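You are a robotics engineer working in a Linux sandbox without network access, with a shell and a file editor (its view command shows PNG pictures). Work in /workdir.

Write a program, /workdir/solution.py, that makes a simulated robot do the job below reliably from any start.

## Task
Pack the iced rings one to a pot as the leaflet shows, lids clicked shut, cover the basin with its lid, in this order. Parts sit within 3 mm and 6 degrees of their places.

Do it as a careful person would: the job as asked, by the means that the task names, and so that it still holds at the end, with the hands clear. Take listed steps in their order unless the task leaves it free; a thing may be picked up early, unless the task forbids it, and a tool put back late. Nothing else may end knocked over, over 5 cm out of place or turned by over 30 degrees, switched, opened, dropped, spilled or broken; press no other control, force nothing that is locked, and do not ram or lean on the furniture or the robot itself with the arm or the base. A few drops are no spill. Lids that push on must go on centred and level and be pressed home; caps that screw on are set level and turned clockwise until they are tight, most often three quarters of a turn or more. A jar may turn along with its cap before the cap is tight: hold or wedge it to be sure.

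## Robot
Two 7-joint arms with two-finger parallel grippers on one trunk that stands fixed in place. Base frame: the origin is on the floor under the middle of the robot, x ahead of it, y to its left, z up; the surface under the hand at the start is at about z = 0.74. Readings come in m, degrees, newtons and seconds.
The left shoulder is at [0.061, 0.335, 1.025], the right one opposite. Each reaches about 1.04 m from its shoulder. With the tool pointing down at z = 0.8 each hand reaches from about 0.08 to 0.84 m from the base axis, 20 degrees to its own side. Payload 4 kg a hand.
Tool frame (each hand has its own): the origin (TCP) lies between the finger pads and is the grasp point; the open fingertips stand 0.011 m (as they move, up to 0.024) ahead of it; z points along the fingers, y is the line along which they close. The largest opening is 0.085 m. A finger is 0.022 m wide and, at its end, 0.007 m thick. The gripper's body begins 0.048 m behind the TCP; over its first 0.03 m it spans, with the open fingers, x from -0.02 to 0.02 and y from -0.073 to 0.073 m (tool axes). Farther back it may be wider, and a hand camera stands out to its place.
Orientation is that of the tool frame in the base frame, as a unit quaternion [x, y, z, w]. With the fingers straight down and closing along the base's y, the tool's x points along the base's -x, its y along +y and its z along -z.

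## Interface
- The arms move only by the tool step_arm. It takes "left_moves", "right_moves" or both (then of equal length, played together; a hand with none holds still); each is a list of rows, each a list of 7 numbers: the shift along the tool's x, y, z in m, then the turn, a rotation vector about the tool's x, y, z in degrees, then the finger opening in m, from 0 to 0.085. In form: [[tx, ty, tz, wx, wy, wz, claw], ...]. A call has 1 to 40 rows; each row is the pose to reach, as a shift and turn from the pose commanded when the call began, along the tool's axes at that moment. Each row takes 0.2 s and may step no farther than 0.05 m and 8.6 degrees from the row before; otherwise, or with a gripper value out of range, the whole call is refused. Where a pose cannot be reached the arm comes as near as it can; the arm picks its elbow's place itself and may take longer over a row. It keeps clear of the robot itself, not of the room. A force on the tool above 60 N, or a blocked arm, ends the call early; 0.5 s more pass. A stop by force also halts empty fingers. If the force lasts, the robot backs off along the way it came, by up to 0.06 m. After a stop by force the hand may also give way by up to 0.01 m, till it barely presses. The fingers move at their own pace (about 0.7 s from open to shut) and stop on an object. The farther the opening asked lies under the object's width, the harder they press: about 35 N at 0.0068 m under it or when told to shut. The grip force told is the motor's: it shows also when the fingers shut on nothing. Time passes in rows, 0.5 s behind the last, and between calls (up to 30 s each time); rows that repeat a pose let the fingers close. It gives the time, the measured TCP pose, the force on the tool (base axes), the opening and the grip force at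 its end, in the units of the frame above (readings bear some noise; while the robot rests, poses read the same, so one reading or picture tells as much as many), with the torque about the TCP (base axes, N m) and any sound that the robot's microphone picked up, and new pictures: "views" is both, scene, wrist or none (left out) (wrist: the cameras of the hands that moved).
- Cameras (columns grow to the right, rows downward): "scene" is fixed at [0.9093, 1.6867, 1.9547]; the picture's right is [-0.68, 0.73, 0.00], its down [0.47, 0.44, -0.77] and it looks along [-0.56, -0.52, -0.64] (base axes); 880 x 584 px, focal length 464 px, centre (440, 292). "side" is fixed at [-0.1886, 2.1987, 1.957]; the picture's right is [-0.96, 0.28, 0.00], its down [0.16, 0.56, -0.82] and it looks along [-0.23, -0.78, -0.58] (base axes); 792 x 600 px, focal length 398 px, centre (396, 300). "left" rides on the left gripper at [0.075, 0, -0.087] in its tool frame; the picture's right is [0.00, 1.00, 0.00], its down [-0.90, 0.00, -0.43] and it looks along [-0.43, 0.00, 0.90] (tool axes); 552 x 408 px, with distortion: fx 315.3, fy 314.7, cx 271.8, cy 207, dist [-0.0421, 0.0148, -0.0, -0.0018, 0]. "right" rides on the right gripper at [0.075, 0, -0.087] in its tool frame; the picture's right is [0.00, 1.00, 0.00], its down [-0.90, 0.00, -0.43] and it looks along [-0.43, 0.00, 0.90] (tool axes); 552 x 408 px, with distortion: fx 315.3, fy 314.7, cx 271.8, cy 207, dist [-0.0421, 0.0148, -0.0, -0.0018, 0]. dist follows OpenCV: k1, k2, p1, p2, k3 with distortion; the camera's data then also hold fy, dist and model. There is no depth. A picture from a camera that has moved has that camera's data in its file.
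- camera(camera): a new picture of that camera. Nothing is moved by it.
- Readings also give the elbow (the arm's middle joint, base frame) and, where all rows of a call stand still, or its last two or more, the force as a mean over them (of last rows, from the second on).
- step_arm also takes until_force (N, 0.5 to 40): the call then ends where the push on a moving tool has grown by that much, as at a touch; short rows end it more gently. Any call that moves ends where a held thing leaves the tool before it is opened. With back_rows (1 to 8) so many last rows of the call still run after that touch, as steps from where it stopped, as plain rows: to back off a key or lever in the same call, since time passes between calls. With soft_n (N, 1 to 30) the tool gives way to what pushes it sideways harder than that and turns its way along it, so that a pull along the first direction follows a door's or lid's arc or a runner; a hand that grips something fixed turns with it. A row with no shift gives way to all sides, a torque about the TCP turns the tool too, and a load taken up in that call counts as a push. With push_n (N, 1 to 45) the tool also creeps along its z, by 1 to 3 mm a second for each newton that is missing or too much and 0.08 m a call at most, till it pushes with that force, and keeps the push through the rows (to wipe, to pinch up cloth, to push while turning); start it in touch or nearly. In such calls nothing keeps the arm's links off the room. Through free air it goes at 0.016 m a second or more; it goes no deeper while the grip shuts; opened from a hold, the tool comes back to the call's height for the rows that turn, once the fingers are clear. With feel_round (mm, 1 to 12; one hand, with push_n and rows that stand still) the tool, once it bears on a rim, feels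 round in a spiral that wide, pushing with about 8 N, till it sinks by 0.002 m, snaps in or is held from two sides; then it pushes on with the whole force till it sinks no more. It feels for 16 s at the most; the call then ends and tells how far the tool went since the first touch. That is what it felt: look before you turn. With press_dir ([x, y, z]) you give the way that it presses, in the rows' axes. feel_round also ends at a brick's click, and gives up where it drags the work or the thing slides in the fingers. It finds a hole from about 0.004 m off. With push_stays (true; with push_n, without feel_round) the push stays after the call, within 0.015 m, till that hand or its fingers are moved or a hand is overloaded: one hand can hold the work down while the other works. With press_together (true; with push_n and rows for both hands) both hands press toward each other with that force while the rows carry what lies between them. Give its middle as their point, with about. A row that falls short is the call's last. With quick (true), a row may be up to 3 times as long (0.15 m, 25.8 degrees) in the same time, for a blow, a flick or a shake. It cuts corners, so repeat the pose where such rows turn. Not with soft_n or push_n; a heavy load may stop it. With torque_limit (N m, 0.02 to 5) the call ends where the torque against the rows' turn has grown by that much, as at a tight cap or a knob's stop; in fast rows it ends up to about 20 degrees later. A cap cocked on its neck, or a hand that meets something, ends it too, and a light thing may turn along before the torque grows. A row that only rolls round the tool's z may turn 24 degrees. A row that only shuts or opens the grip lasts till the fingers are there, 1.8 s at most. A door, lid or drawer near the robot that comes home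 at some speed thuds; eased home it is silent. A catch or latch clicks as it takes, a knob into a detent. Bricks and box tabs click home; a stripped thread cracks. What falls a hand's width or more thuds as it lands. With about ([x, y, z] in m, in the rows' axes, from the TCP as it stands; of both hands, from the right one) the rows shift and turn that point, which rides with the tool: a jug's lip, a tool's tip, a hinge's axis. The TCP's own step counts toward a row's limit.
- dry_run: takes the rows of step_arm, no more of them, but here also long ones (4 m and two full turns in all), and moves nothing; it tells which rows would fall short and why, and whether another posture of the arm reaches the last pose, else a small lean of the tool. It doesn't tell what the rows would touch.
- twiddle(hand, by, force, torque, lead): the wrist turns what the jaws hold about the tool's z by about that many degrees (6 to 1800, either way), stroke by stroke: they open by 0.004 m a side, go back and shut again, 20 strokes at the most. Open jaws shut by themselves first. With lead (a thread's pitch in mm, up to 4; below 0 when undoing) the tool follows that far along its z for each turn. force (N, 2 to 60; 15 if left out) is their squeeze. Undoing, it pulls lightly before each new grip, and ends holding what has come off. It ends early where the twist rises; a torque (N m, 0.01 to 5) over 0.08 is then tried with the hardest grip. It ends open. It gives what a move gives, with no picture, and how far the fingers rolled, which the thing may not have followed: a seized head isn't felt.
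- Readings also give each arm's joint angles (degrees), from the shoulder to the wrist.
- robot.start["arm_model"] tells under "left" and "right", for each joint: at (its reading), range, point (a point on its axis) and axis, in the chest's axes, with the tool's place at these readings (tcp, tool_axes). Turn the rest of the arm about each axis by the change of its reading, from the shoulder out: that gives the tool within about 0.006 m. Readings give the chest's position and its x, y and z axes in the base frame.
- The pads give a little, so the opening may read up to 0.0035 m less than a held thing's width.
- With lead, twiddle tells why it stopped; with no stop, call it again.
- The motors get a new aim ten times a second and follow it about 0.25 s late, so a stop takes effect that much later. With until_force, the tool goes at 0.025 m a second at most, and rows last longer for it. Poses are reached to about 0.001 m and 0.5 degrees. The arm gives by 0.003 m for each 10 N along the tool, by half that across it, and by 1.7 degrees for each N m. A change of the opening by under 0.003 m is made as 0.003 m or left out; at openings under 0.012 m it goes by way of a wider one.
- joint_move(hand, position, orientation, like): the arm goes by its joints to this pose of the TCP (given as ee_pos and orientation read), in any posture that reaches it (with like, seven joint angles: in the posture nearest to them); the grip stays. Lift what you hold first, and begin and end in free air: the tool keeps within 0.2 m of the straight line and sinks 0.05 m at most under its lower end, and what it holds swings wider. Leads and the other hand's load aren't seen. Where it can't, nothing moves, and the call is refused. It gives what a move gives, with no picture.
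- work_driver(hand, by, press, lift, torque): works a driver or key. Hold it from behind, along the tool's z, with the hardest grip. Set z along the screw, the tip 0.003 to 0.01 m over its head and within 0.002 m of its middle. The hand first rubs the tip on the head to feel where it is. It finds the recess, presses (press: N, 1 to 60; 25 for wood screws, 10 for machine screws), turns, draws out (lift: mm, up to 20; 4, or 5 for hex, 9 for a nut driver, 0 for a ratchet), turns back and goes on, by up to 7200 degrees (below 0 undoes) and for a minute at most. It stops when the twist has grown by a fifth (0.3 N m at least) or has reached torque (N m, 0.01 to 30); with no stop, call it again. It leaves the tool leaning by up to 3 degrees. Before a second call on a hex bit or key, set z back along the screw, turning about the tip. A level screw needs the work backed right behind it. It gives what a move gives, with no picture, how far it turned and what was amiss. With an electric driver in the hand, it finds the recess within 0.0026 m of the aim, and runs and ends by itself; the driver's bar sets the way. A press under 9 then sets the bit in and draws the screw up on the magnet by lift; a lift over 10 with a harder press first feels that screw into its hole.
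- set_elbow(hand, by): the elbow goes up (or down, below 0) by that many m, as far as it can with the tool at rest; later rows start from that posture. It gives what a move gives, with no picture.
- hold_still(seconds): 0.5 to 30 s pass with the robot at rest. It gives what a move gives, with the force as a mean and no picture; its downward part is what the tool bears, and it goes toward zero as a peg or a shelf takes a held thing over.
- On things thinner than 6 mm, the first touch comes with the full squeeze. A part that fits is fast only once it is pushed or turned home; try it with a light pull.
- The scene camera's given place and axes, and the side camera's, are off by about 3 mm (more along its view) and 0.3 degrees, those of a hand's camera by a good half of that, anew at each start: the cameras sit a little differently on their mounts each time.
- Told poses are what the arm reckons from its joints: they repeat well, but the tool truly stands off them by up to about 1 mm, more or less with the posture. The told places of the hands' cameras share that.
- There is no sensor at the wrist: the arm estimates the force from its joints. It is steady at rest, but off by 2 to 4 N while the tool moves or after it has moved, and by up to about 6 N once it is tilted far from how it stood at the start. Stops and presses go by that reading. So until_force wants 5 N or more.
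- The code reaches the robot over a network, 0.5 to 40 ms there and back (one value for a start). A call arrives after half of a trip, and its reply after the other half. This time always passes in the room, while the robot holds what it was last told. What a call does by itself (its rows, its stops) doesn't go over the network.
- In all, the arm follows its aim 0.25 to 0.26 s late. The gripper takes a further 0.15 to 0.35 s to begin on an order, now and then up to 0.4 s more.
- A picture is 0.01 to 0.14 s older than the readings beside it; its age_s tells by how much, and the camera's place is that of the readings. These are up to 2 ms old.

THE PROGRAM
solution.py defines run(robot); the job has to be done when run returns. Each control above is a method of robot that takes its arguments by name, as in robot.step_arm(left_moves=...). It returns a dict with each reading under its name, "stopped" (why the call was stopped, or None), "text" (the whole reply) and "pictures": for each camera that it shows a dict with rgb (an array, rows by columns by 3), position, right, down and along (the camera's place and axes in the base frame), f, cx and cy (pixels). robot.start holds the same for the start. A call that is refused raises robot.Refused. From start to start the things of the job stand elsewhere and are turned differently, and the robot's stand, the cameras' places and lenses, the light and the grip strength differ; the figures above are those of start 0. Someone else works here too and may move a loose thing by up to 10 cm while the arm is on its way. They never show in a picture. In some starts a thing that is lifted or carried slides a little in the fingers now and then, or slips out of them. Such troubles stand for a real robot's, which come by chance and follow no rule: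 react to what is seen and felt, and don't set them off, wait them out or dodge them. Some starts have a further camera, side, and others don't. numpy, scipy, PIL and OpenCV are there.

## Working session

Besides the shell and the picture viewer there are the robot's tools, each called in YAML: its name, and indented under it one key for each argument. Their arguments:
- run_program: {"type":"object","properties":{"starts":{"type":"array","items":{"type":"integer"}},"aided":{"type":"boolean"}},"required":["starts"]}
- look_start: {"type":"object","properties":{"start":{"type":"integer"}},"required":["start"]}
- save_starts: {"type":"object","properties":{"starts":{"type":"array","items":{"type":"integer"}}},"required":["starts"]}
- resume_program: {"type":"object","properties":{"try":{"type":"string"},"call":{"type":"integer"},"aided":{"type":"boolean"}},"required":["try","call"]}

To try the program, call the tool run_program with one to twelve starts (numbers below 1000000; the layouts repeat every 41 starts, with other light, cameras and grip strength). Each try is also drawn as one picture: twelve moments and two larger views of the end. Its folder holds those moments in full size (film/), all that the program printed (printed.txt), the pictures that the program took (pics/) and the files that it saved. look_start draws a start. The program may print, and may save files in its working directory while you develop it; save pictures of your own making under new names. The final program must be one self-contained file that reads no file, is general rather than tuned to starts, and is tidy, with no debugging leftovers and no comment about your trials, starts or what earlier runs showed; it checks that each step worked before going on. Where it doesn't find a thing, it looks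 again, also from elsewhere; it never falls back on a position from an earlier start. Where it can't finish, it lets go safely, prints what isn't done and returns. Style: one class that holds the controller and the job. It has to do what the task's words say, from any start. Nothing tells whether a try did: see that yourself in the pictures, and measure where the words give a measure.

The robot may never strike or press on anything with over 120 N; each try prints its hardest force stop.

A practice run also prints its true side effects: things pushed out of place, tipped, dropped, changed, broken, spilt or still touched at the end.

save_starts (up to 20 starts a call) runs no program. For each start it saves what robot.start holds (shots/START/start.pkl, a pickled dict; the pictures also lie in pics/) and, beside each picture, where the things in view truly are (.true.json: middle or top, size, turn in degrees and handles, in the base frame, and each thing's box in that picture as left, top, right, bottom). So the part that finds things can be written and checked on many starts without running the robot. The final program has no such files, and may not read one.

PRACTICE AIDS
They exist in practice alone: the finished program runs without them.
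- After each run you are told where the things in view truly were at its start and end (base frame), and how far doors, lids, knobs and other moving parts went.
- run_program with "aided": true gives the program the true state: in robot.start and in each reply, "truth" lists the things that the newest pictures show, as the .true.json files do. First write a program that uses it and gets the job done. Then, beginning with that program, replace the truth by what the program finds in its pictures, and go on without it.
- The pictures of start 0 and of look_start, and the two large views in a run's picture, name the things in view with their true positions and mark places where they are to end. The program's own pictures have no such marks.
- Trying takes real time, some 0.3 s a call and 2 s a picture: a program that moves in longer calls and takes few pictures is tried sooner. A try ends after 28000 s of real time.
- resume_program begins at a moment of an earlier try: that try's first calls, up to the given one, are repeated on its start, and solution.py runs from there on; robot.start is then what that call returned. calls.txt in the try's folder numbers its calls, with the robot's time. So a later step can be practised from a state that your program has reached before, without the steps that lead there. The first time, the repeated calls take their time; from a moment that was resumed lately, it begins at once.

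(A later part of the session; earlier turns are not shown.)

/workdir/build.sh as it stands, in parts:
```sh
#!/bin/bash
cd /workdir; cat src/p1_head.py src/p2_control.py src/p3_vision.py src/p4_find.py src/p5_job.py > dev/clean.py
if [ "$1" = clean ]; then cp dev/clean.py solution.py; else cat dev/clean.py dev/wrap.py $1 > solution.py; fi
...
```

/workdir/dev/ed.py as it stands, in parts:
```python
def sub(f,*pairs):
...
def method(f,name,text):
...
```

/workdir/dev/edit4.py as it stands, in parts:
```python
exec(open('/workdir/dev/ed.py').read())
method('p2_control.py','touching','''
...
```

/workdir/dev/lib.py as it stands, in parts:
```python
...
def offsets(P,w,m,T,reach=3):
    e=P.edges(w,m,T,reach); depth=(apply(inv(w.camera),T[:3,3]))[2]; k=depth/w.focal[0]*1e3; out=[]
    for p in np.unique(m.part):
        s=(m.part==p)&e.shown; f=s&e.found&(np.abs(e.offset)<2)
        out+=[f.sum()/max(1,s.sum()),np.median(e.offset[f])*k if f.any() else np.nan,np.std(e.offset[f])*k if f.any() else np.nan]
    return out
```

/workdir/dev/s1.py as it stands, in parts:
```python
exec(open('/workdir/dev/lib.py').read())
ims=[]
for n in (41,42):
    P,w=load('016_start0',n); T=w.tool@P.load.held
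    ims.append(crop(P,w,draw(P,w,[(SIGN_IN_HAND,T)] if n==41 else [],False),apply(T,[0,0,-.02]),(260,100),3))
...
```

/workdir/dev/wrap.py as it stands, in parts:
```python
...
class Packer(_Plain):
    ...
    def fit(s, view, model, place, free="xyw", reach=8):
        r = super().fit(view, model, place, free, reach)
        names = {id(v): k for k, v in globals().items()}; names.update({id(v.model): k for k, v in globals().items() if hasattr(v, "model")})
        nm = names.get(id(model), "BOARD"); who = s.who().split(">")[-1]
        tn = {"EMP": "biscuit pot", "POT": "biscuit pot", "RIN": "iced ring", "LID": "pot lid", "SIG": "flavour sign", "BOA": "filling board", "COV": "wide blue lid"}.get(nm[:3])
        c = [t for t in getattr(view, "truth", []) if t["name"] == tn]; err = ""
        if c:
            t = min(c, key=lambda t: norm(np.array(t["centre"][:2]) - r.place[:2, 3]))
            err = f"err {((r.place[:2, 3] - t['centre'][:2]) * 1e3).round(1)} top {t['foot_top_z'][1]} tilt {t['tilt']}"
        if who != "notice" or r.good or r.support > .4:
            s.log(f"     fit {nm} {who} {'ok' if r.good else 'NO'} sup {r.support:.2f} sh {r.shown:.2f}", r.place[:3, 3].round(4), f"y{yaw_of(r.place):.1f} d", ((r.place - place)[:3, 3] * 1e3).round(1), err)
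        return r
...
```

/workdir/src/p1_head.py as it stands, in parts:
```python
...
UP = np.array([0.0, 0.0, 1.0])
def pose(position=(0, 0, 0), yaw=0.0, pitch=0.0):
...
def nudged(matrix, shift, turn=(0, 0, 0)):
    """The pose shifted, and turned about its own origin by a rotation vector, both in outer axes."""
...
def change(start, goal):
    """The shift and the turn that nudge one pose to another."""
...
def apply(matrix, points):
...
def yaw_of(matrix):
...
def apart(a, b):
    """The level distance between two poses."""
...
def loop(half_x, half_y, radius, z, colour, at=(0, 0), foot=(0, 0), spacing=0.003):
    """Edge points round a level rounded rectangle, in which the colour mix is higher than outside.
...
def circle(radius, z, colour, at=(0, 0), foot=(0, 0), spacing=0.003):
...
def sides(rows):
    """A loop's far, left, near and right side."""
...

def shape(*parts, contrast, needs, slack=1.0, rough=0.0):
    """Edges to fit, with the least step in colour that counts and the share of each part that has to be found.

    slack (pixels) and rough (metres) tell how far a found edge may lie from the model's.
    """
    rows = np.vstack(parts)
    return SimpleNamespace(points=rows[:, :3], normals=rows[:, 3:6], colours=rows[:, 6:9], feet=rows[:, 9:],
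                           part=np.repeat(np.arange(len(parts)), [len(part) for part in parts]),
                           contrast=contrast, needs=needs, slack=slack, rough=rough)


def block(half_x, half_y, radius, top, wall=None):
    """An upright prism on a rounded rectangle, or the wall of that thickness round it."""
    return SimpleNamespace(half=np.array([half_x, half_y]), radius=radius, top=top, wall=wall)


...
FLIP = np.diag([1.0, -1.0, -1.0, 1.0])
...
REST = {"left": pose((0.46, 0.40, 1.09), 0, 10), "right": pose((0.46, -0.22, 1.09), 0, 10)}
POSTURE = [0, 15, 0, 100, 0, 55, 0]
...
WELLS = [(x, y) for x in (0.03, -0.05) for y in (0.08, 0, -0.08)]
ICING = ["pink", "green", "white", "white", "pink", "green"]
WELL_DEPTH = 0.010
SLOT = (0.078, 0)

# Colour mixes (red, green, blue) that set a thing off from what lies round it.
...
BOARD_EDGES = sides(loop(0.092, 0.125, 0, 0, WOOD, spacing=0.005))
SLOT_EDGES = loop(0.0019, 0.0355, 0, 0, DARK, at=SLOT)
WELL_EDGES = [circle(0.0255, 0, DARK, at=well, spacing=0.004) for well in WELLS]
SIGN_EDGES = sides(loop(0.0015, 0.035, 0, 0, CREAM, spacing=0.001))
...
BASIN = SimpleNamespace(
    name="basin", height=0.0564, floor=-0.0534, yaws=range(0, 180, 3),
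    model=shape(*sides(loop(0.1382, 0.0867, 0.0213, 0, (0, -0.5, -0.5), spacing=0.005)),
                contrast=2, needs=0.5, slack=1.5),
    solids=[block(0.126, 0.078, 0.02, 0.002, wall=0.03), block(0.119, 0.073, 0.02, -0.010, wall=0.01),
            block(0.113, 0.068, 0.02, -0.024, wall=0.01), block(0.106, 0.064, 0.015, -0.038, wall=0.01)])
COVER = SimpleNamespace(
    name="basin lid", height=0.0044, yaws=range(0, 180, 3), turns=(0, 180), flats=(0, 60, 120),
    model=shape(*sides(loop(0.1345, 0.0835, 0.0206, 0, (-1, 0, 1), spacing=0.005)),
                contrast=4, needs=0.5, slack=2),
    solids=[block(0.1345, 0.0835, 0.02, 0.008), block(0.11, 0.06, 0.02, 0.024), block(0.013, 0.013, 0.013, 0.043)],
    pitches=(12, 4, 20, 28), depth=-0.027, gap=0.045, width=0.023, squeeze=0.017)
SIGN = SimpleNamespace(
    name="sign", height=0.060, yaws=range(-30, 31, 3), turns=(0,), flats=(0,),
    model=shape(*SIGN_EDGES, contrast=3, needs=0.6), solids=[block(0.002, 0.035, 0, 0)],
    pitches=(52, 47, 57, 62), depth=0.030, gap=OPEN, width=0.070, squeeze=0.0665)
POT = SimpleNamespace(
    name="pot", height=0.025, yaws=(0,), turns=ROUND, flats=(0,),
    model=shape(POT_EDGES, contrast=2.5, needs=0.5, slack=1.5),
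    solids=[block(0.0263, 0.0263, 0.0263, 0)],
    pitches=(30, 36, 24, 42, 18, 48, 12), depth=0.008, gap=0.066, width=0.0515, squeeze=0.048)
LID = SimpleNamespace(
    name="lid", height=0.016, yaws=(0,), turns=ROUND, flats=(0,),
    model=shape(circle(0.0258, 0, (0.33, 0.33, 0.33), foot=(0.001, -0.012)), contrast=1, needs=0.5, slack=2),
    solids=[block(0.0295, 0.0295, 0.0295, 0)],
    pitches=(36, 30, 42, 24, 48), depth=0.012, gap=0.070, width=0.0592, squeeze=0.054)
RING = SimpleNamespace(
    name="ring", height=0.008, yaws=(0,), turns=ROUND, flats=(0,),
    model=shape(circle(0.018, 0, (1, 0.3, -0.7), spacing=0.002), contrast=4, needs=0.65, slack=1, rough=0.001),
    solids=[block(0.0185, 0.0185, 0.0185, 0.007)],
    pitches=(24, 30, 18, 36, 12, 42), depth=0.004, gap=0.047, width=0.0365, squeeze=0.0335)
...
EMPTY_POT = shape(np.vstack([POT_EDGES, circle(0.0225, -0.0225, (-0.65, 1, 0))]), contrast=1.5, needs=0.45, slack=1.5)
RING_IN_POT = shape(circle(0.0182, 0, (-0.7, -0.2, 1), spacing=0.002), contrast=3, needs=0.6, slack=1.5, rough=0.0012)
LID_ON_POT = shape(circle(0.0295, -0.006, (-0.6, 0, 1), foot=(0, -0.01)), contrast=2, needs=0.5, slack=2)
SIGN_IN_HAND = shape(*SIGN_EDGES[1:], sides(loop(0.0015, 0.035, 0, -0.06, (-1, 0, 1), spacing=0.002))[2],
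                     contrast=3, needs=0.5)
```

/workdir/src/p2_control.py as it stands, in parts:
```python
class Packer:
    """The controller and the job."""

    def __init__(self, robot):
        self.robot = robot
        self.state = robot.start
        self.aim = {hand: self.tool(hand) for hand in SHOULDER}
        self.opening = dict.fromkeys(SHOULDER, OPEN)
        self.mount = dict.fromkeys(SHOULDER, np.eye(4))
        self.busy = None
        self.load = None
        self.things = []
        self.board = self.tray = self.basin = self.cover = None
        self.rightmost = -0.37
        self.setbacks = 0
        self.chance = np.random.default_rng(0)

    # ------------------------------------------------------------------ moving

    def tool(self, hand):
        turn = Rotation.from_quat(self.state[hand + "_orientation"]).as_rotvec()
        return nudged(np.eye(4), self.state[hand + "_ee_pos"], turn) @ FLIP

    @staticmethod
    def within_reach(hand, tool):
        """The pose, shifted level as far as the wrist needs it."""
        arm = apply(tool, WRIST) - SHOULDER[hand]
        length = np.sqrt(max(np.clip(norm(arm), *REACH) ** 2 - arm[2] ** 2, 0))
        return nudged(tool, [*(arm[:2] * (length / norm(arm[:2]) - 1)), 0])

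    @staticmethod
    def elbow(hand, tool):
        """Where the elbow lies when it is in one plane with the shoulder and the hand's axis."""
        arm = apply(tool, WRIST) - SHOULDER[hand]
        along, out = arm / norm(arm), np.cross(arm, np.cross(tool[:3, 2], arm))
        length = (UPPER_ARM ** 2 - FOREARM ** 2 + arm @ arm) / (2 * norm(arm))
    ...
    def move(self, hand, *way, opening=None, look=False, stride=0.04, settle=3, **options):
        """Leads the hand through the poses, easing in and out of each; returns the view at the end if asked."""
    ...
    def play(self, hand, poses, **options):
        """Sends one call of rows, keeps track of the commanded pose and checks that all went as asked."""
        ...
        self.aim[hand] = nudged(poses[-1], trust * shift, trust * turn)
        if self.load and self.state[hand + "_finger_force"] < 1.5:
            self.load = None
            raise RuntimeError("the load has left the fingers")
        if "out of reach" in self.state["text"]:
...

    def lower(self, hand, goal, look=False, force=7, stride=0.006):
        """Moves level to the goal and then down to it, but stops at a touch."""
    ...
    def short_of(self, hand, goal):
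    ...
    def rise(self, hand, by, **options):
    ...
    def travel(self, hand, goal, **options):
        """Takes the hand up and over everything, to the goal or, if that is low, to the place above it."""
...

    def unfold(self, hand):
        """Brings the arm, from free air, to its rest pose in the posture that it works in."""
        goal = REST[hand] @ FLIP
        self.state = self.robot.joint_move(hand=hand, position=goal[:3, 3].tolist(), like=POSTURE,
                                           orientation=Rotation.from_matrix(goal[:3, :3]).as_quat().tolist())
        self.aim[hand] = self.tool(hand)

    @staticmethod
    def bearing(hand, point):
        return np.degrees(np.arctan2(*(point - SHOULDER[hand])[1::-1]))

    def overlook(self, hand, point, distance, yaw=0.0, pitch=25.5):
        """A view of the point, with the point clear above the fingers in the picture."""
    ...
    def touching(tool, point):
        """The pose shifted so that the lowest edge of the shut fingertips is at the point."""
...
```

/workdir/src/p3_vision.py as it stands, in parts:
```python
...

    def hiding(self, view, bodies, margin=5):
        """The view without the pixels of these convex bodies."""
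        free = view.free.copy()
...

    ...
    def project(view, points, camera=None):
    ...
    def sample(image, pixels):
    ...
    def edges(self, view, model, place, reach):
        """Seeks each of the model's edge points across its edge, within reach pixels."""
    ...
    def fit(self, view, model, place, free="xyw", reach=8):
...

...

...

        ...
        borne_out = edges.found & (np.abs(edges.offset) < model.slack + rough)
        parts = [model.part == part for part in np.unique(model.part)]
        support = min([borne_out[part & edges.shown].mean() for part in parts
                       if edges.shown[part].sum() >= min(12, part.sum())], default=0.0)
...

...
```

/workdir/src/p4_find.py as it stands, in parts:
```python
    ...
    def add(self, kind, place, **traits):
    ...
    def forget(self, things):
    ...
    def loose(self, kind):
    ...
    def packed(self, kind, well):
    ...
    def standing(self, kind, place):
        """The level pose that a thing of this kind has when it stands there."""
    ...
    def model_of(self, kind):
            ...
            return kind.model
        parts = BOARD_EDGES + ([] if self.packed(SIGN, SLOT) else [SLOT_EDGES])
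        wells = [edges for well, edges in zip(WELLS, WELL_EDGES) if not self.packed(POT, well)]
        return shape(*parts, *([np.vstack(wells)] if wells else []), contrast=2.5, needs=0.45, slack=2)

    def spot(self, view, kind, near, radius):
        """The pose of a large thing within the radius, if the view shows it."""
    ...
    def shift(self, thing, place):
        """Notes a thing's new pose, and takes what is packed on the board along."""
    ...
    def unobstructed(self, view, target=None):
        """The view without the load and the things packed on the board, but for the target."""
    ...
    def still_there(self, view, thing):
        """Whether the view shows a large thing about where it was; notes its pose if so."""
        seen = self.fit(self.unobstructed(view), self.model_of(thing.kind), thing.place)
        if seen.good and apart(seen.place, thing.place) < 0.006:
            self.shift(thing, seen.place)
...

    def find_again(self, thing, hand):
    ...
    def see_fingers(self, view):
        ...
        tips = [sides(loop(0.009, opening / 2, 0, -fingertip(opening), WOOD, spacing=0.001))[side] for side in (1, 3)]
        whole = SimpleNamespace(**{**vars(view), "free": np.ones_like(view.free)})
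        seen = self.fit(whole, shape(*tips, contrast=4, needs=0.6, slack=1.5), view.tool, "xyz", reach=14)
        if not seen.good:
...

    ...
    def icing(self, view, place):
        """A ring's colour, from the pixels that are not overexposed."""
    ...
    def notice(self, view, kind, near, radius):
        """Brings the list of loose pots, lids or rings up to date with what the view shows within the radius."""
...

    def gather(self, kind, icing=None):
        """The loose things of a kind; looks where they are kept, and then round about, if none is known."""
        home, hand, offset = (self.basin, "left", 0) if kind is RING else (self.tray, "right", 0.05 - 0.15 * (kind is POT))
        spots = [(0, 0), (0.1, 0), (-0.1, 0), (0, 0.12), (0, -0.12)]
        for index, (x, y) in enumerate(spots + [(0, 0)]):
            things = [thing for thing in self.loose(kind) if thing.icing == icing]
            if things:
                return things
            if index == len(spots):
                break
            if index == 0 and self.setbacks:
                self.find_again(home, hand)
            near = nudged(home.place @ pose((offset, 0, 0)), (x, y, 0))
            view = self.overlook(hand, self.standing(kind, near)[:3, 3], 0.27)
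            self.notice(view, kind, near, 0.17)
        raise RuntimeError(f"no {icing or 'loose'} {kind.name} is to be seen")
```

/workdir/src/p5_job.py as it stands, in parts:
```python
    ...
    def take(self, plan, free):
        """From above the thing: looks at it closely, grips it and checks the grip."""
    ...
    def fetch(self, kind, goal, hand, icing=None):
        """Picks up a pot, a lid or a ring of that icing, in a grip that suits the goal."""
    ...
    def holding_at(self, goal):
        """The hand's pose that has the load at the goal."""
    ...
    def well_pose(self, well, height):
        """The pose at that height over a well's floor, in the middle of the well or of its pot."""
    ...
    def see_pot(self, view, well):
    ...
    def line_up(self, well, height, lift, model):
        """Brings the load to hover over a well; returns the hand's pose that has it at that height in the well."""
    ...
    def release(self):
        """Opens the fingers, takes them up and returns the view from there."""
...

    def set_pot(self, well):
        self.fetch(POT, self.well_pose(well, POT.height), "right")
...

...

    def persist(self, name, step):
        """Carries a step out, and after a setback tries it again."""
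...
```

View /workdir/v/a.png

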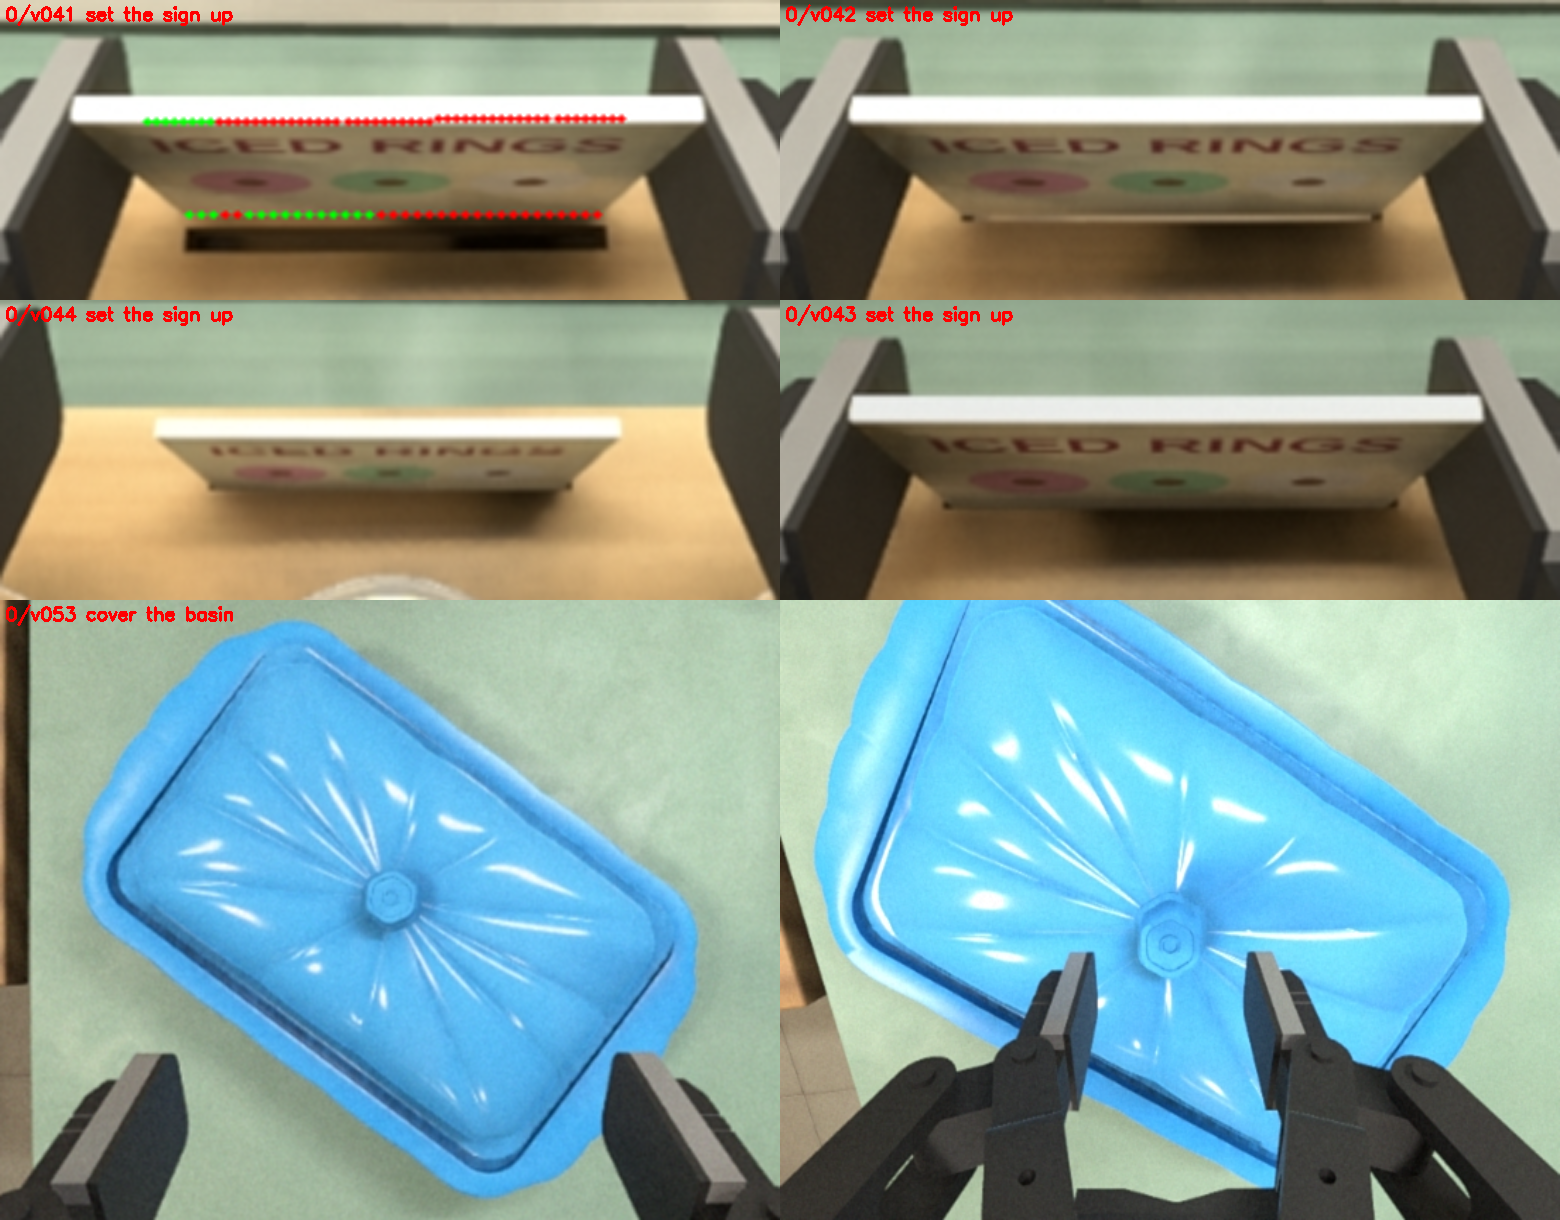

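```bash
cd /workdir; cat > dev/edit5.py <<'E'
exec(open('/workdir/dev/ed.py').read())
import re
p='/workdir/src/p1_head.py'; s=open(p).read()
a=s.index('def shape('); b=s.index('def block(')
s=s[:a]+'''def shape(*parts, contrast, needs, slack=1.0, rough=0.0, hints=()):
    """Edges to fit, with the least step in colour that counts and the share of each part that has to be found.

    slack (pixels) and rough (metres) tell how far a found edge may lie from the model's.
    Hints are edges that help the fit where they are found, but need not be.
    """
    rows = np.vstack([*parts, *hints])
    labels = np.repeat(np.arange(len(parts) + len(hints)), [len(part) for part in (*parts, *hints)])
    return SimpleNamespace(points=rows[:, :3], normals=rows[:, 3:6], colours=rows[:, 6:9], feet=rows[:, 9:],
                           parts=[labels == index for index in range(len(parts))],
                           contrast=contrast, needs=needs, slack=slack, rough=rough)


'''+s[b:]
a=s.index('SIGN_IN_HAND = ')
b=s.index('class Packer')
s=s[:a]+'''SLOT_ALONE = shape(SLOT_EDGES, contrast=3, needs=0.5, slack=1.5)
SIGN_FOOT = sides(loop(0.0015, 0.035, 0, -0.06, (-1, 1, 0), spacing=0.002))[2]
SIGN_IN_HAND = shape(*SIGN_EDGES[1:], hints=(SIGN_EDGES[0], SIGN_FOOT), contrast=2, needs=0.6, slack=2.5)
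KNOB = shape(circle(0.0118, 0.041, (0.3, 0.5, 0.2), spacing=0.0015), contrast=2, needs=0.5, slack=1, rough=0.001)


'''+s[b:]
open(p,'w').write(s)
sub('p1_head.py','flats=(0, 60, 120),','flats=range(0, 180, 15),','pitches=(12, 4, 20, 28), depth=-0.027, gap=0.045, width=0.023, squeeze=0.017)','pitches=(24, 16, 8, 32), depth=-0.030, gap=0.045, width=0.026, squeeze=0.018)',
'squeeze=0.0665','squeeze=0.067',
'''        self.load = None
''','''        self.load = None
        self.lost = None
        self.clicks = 0
''',
'WELL_DEPTH = 0.010\n','WELL_DEPTH = 0.010\nPOT_FLOOR, LID_TOP, COVER_SEAT = 0.0035, 0.036, 0.0025\n')
sub('p3_vision.py','''        parts = [model.part == part for part in np.unique(model.part)]
        support = min([borne_out[part & edges.shown].mean() for part in parts''','''        support = min([borne_out[part & edges.shown].mean() for part in model.parts''',
'''    def hiding(self''','''    @staticmethod
    def unmasked(view):
        return SimpleNamespace(**{**vars(view), "free": np.ones_like(view.free)})

    def hiding(self''')
sub('p4_find.py','''        whole = SimpleNamespace(**{**vars(view), "free": np.ones_like(view.free)})
        seen = self.fit(whole, shape(*tips, contrast=4, needs=0.6, slack=1.5), view.tool, "xyz", reach=14)''',
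'''        seen = self.fit(self.unmasked(view), shape(*tips, contrast=4, needs=0.6, slack=1.5), view.tool, "xyz", reach=14)''',
'''        parts = BOARD_EDGES + ([] if self.packed(SIGN, SLOT) else [SLOT_EDGES])
        wells = [edges for well, edges in zip(WELLS, WELL_EDGES) if not self.packed(POT, well)]
        return shape(*parts, *([np.vstack(wells)] if wells else []), contrast=2.5, needs=0.45, slack=2)''',
'''        hollows = [edges for well, edges in zip(WELLS, WELL_EDGES) if not self.packed(POT, well)]
        hollows += [] if self.packed(SIGN, SLOT) else [SLOT_EDGES]
        return shape(*BOARD_EDGES, hints=hollows, contrast=2.5, needs=0.5, slack=2)''',
'''        if seen.good and apart(seen.place, thing.place) < 0.006:''','''        if seen.good and apart(seen.place, thing.place) < 0.005:''')
sub('p2_control.py','''        if self.load and self.state[hand + "_finger_force"] < 1.5:
            self.load = None
''','''        self.clicks += "snap" in self.state["text"]
        if self.load and self.state[hand + "_finger_force"] < 1.5:
            self.lost, self.load = self.tool(hand) @ self.load.held, None
''')
method('p2_control.py','unfold','''
    def unfold(self, hand):
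        """Brings the arm, from free air, to its rest pose, if it can in the posture that it works best in."""
        goal = REST[hand] @ FLIP
        try:
            self.state = self.robot.joint_move(hand=hand, position=goal[:3, 3].tolist(), like=POSTURE,
                                               orientation=Rotation.from_matrix(goal[:3, :3]).as_quat().tolist())
            self.aim[hand] = self.tool(hand)
        except self.robot.Refused:
            self.travel(hand, REST[hand])
''')
method('p4_find.py','gather','''
    def gather(self, kind, icing=None):
        """The loose things of a kind; looks where they are kept, and then round about, if none is known."""
        home, hand = (self.basin, "left") if kind is RING else (self.tray, "right")
        if self.lost is not None:
            lost, self.lost = self.standing(kind, self.lost), None
            self.forget(self.loose(kind))
            self.notice(self.overlook(self.busy, lost[:3, 3], 0.27, self.bearing(self.busy, lost[:3, 3])), kind, lost, 0.12)
        for x, y in (0, 0), (0.1, 0), (-0.1, 0), (0, 0.12), (0, -0.12), (None, None):
            things = [thing for thing in self.loose(kind) if thing.icing == icing]
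            if things:
                return things
            if x is None:
                break
            if x == y == 0 and self.setbacks:
                self.find_again(home, hand)
            near = self.standing(kind, nudged(home.place @ pose((kind.kept, 0, 0)), (x, y, 0)))
            self.notice(self.overlook(hand, near[:3, 3], 0.27), kind, near, 0.17)
        raise RuntimeError(f"no {icing or 'loose'} {kind.name} is to be seen")
''')
sub('p1_head.py','name="pot", ','name="pot", kept=-0.1, ','name="lid", ','name="lid", kept=0.05, ','name="ring", ','name="ring", kept=0, ','name="sign", ','name="sign", kept=0.164, ')

p='/workdir/src/p5_job.py'; s=open(p).read()
a=s.index('    def set_pot('); b=s.index('    def persist(')
s=s[:a]+'''    def inspect(self, well):
        """After a setback: a view from above the well, to tell how far its step has got."""
        hand, middle = self.busy or "right", self.well_pose(well, POT.height)[:3, 3]
        view = self.overlook(hand, middle, 0.2, self.bearing(hand, middle), 33)
        if not self.still_there(view, self.board):
            self.find_again(self.board, hand)
            raise RuntimeError("the board is not where it was")
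        return view

    def seated(self, view, kind, well):
        """The pose of the pot, ring or lid in its place at the well, if the view shows it there."""
        model, height, play = {"pot": (EMPTY_POT, POT.height, 0.003), "lid": (LID_ON_POT, LID_TOP, 0.002),
                               "ring": (RING_IN_POT, POT_FLOOR + RING.height, 0.006)}[kind.name]
        if kind is not POT:
            self.see_pot(view, well)
        goal = self.well_pose(well, height)
        seen = self.fit(view, model, goal, "xy")
        there = seen.good and seen.shown > 0.5 and apart(seen.place, goal) < play
        return seen.place if there and (kind is not RING or self.icing(view, seen.place) != "plain") else None

    def bring(self, kind, well, carry):
        """Has a thing carried to the well unless it is there already; returns its pose as seen there."""
        place = self.seated(self.inspect(well), kind, well) if self.setbacks else None
        if place is None:
            carry()
            place = self.seated(self.release(), kind, well)
        if place is None:
            self.lost = self.well_pose(well, 0)
            raise RuntimeError(f"the {kind.name} does not sit in its place")
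        return place

    def set_pot(self, well):
        def carry():
            self.fetch(POT, self.well_pose(well, POT.height), "right")
            for _ in range(3):
                tool = self.line_up(well, POT.height, WELL_DEPTH + 0.008, EMPTY_POT)
                self.lower(self.busy, nudged(tool, -0.001 * UP), stride=0.003)
                if self.short_of(self.busy, tool) < 0.006:
                    return
            raise RuntimeError("the pot does not go into its well")

        self.add(POT, self.bring(POT, well, carry), well=well)

    def drag(self, hand, ring, goal):
        """Draws a ring along to the goal, with the shut fingertips in its hole; returns the view afterwards."""
        start = self.aim[hand]
        tool = self.touching(start, ring[:3, 3] + 0.006 * UP)
        self.move(hand, nudged(tool, 0.015 * UP), opening=0, stride=0.02, settle=5)
        self.lower(hand, tool, force=6, stride=0.002)
        self.move(hand, nudged(self.aim[hand], [*(goal - ring)[:2, 3], 0]), stride=0.001)
        self.rise(hand, 0.015)
        return self.move(hand, start, opening=RING.gap, stride=0.02, settle=5, look=True)

    def set_ring(self, well, icing):
        def carry():
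            over_rim = POT.height + RING.depth + 0.002
            self.fetch(RING, self.well_pose(well, over_rim), "left", icing)
            tool = self.line_up(well, over_rim, 0.008, RING_IN_POT)
            self.lower(self.busy, tool, stride=0.003)

        place = self.bring(RING, well, carry)
        for _ in range(4):
            if apart(place, self.well_pose(well, 0)) < 0.0016:
                break
            place = self.seated(self.drag(self.busy, place, self.well_pose(well, 0)), RING, well)
            if place is None:
                raise RuntimeError("the ring has left its place")
        if apart(place, self.well_pose(well, 0)) > 0.003:
            raise RuntimeError("the ring stays off the middle")
        self.add(RING, place, well=well, icing=icing)

    def press(self, hand, lid, force):
        """Presses a lid's middle with the shut fingertips; returns the view afterwards.

        The arm yields outwards under the load, so it aims a little inwards to push straight down.
        """
        start = self.aim[hand]
        tool = self.touching(start, lid[:3, 3])
        down = apply(pose(yaw=self.bearing(hand, lid[:3, 3]), pitch=-14), -UP)
        self.move(hand, nudged(tool, 0.02 * UP), opening=0, stride=0.02, settle=5)
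        self.lower(hand, nudged(tool, 0.002 * UP))
        self.move(hand, settle=14, push_n=force, press_dir=(down @ (tool @ FLIP)[:3, :3]).tolist())
        self.move(hand, nudged(self.aim[hand], -0.05 * down), stride=0.02)
        return self.move(hand, start, opening=LID.gap, stride=0.02, settle=5, look=True)

    def set_lid(self, well):
        def carry():
            self.fetch(LID, self.well_pose(well, LID_TOP), "right")
            tool = self.line_up(well, LID_TOP, 0.012, LID_ON_POT)
            self.clicks = 0
            self.lower(self.busy, nudged(tool, -0.0015 * UP), stride=0.003)

        place = self.bring(LID, well, carry)
        for force in (24, 30, 36):
            place = self.seated(self.press(self.busy, place, force), LID, well)
            if place is None:
                raise RuntimeError("the lid has left its place")
            if self.clicks:
                self.add(LID, place, well=well)
                return
        raise RuntimeError("the lid does not click shut")

    def sign_goal(self):
        return self.board.place @ pose((*SLOT, SIGN.height - WELL_DEPTH))

    def sign_stands(self, view):
        seen = self.fit(view, SIGN.model, self.sign_goal(), "xyzw")
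        return seen.good and seen.shown > 0.6 and norm((seen.place - self.sign_goal())[:3, 3] / [1, 1, 1.5]) < 0.003

    def take_sign(self):
        if self.setbacks:
            self.find_again(self.tray, "right")
        stand = self.standing(SIGN, self.tray.place @ pose((SIGN.kept, 0, 0)))
        view = self.overlook("right", stand[:3, 3], 0.2 + 0.03 * self.setbacks, yaw_of(stand), 45)
        place = self.spot(view, SIGN, stand, 0.03 + 0.03 * self.setbacks)
        if place is None:
            raise RuntimeError("the sign is not to be seen")
        self.forget(self.loose(SIGN))
        plan = self.plan([self.add(SIGN, place)], self.sign_goal(), "right")
        self.travel(plan.hand, plan.place @ plan.grip, opening=SIGN.gap)
        self.take(plan, "xyw")
        self.rise(plan.hand, 0.025)

    def aim_sign(self):
        """Holds the sign just beyond its slot, where both show; returns the hand's pose that has it in the slot."""
        load = self.load
        beyond = self.sign_goal() @ pose((0.005, 0, WELL_DEPTH + 0.004))
        view = self.lower(load.hand, beyond @ inv(load.held), look=True)
        seen = self.fit(self.unmasked(view), SIGN_IN_HAND, view.tool @ load.held, "xyzvw", reach=14)
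        if seen.good:
            load.held = inv(view.tool) @ seen.place
        slot = self.fit(self.unobstructed(view), SLOT_ALONE, self.board.place, reach=5)
        if slot.good:
            self.shift(self.board, slot.place)
        return self.sign_goal() @ inv(load.held)

    def set_sign(self):
        if not (self.setbacks and self.sign_stands(self.inspect(SLOT))):
            self.take_sign()
            hand = self.busy
            if not self.still_there(self.travel(hand, nudged(self.holding_at(self.sign_goal()), (-0.06, 0, 0)),
                                                look=True), self.board):
                self.find_again(self.board, hand)
            self.travel(hand, self.holding_at(self.sign_goal()))
            for x, y in itertools.product((0, 0.6, -0.6), (0, 0, -0.6, 0.6, -1.2, 1.2)):
                tool = nudged(self.aim_sign(), (0.001 * y, 0.001 * x, 0))
                self.move(hand, nudged(tool, (WELL_DEPTH + 0.003) * UP))
                self.lower(hand, nudged(tool, -0.003 * UP), stride=0.002, force=6)
                if self.short_of(hand, tool) < 0.004:
                    break
                self.rise(hand, 0.008)
            else:
                raise RuntimeError("the sign does not go into its slot")
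            if not self.sign_stands(self.release()):
                raise RuntimeError("the sign does not stand in its slot")
        self.add(SIGN, self.sign_goal(), well=SLOT)

    def peer_past(self, view, thing):
        """A view from where, at about the same height, most of a thing's edge shows past the load."""
        view, points = self.unobstructed(view), apply(thing.place, thing.kind.model.points)
        shifts = itertools.product(np.arange(-0.18, 0.01, 0.02), np.arange(-0.16, 0.17, 0.02), [0.02])
        tools = [self.within_reach(view.hand, nudged(view.tool, shift)) for shift in shifts]
        shown = [self.sample(view.free, self.project(view, points - (tool - view.tool)[:3, 3])[None]).sum()
                 for tool in tools]
        return self.travel(view.hand, tools[np.argmax(shown)], look=True)

    def set_cover(self):
        self.find_again(self.basin, "left")
        self.find_again(self.cover, "left")
        plan = self.plan([self.cover], self.basin.place, "left")
        hand = plan.hand
        view = self.travel(hand, nudged(plan.place @ plan.grip, 0.12 * UP), opening=COVER.gap, look=True)
        if not self.still_there(view, self.cover):
            raise RuntimeError("the basin lid is not where it was")
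        self.take(plan, "xyw")
        load = self.load
        view = self.peer_past(self.travel(hand, self.holding_at(self.basin.place), look=True), self.basin)
        seen = self.fit(view, COVER.model, view.tool @ load.held, "xyzuvw", reach=14)
        if seen.good:
            load.held = inv(view.tool) @ seen.place
        if not self.still_there(view, self.basin):
            raise RuntimeError("the basin is not where it was")
        goal = nudged(self.basin.place, COVER_SEAT * UP)
        tool = self.holding_at(goal)
        self.travel(hand, tool)
        self.lower(hand, nudged(tool, 0.008 * UP))
        self.lower(hand, nudged(tool, -0.006 * UP), stride=0.002)
        seen = self.fit(self.release(), KNOB, goal, "xy")
        self.overlook(hand, self.basin.place[:3, 3], 0.35)

'''+s[b:]
open(p,'w').write(s)
E
python3 dev/edit5.py; python3 - <<'E'
p='/workdir/dev/lib.py'; s=open(p).read()
s=s.replace("for p in np.unique(m.part):\n        s=(m.part==p)&e.shown","for p in m.parts:\n        s=p&e.shown"); open(p,'w').write(s)
p='/workdir/dev/wrap.py'; s=open(p).read()
s=s.replace('''"COV": "wide blue lid"}''','''"COV": "wide blue lid", "KNO": "wide blue lid", "BAS": "shallow blue basin"}''').replace('''            err = f"err''','''            if norm(r.place[:2, 3] - t['centre'][:2]) < .02: err = f"err''')
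open(p,'w').write(s)
E
cat > dev/s2.py <<'E'
exec(open('/workdir/dev/lib.py').read())
for n in (41,42,43):
    P,w=load('016_start0',n); T=w.tool@P.load.held; s=P.fit(P.unmasked(w),SIGN_IN_HAND,T,'xyzvw',reach=14); sl=P.fit(P.unobstructed(w),SLOT_ALONE,P.board.place,reach=5)
    print(n,s.support,[(x*k).round(2) for x,k in zip(change(T,s.place),(1e3,57.3))],'foot',((apply(s.place,[0,0,-.06])-apply(T,[0,0,-.06]))*1e3).round(2),sl.support,sl.shown,((apply(sl.place,[*SLOT,0])-apply(P.board.place,[*SLOT,0]))*1e3).round(2),yaw_of(sl.place)-yaw_of(P.board.place))
P,w=load('016_start0',44); s=P.fit(w,SIGN.model,P.sign_goal(),'xyzw'); print(s.support,s.shown,(s.place-P.sign_goal())[:3,3]*1e3)
for n in (48,52,53):
    P,w=load('016_start0',n); T=P.cover.place if n==48 else nudged(P.basin.place,COVER_SEAT*UP)
    s=P.fit(w,KNOB,T,'xy'); print(n,s.support,s.shown,(s.place-T)[:3,3]*1e3)
for n in (49,50):
    P,w=load('016_start0',n); T=w.tool@P.load.held;s=P.fit(w,COVER.model,T,'xyzuvw',reach=14); print(n,s.support,s.shown,[(x*k).round(2) for x,k in zip(change(T,s.place),(1e3,57.3))])
    s=P.fit(P.unobstructed(w),BASIN.model,P.basin.place); print(s.support,s.shown,(s.place-P.basin.place)[:3,3]*1e3)
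E
./build.sh; python3 dev/s2.py
```

```text
1057 solution.pyTraceback (most recent call last):
  File "/workdir/dev/edit5.py", line 20, in <module>
    b=s.index('class Packer')
ValueError: substring not found
Traceback (most recent call last):
  File "/workdir/dev/s2.py", line 3, in <module>
    P,w=load('016_start0',n); T=w.tool@P.load.held; s=P.fit(P.unmasked(w),SIGN_IN_HAND,T,'xyzvw',reach=14); sl=P.fit(P.unobstructed(w),SLOT_ALONE,P.board.place,reach=5)
                                                            ^^^^^^^^^^
AttributeError: 'Packer' object has no attribute 'unmasked'
```

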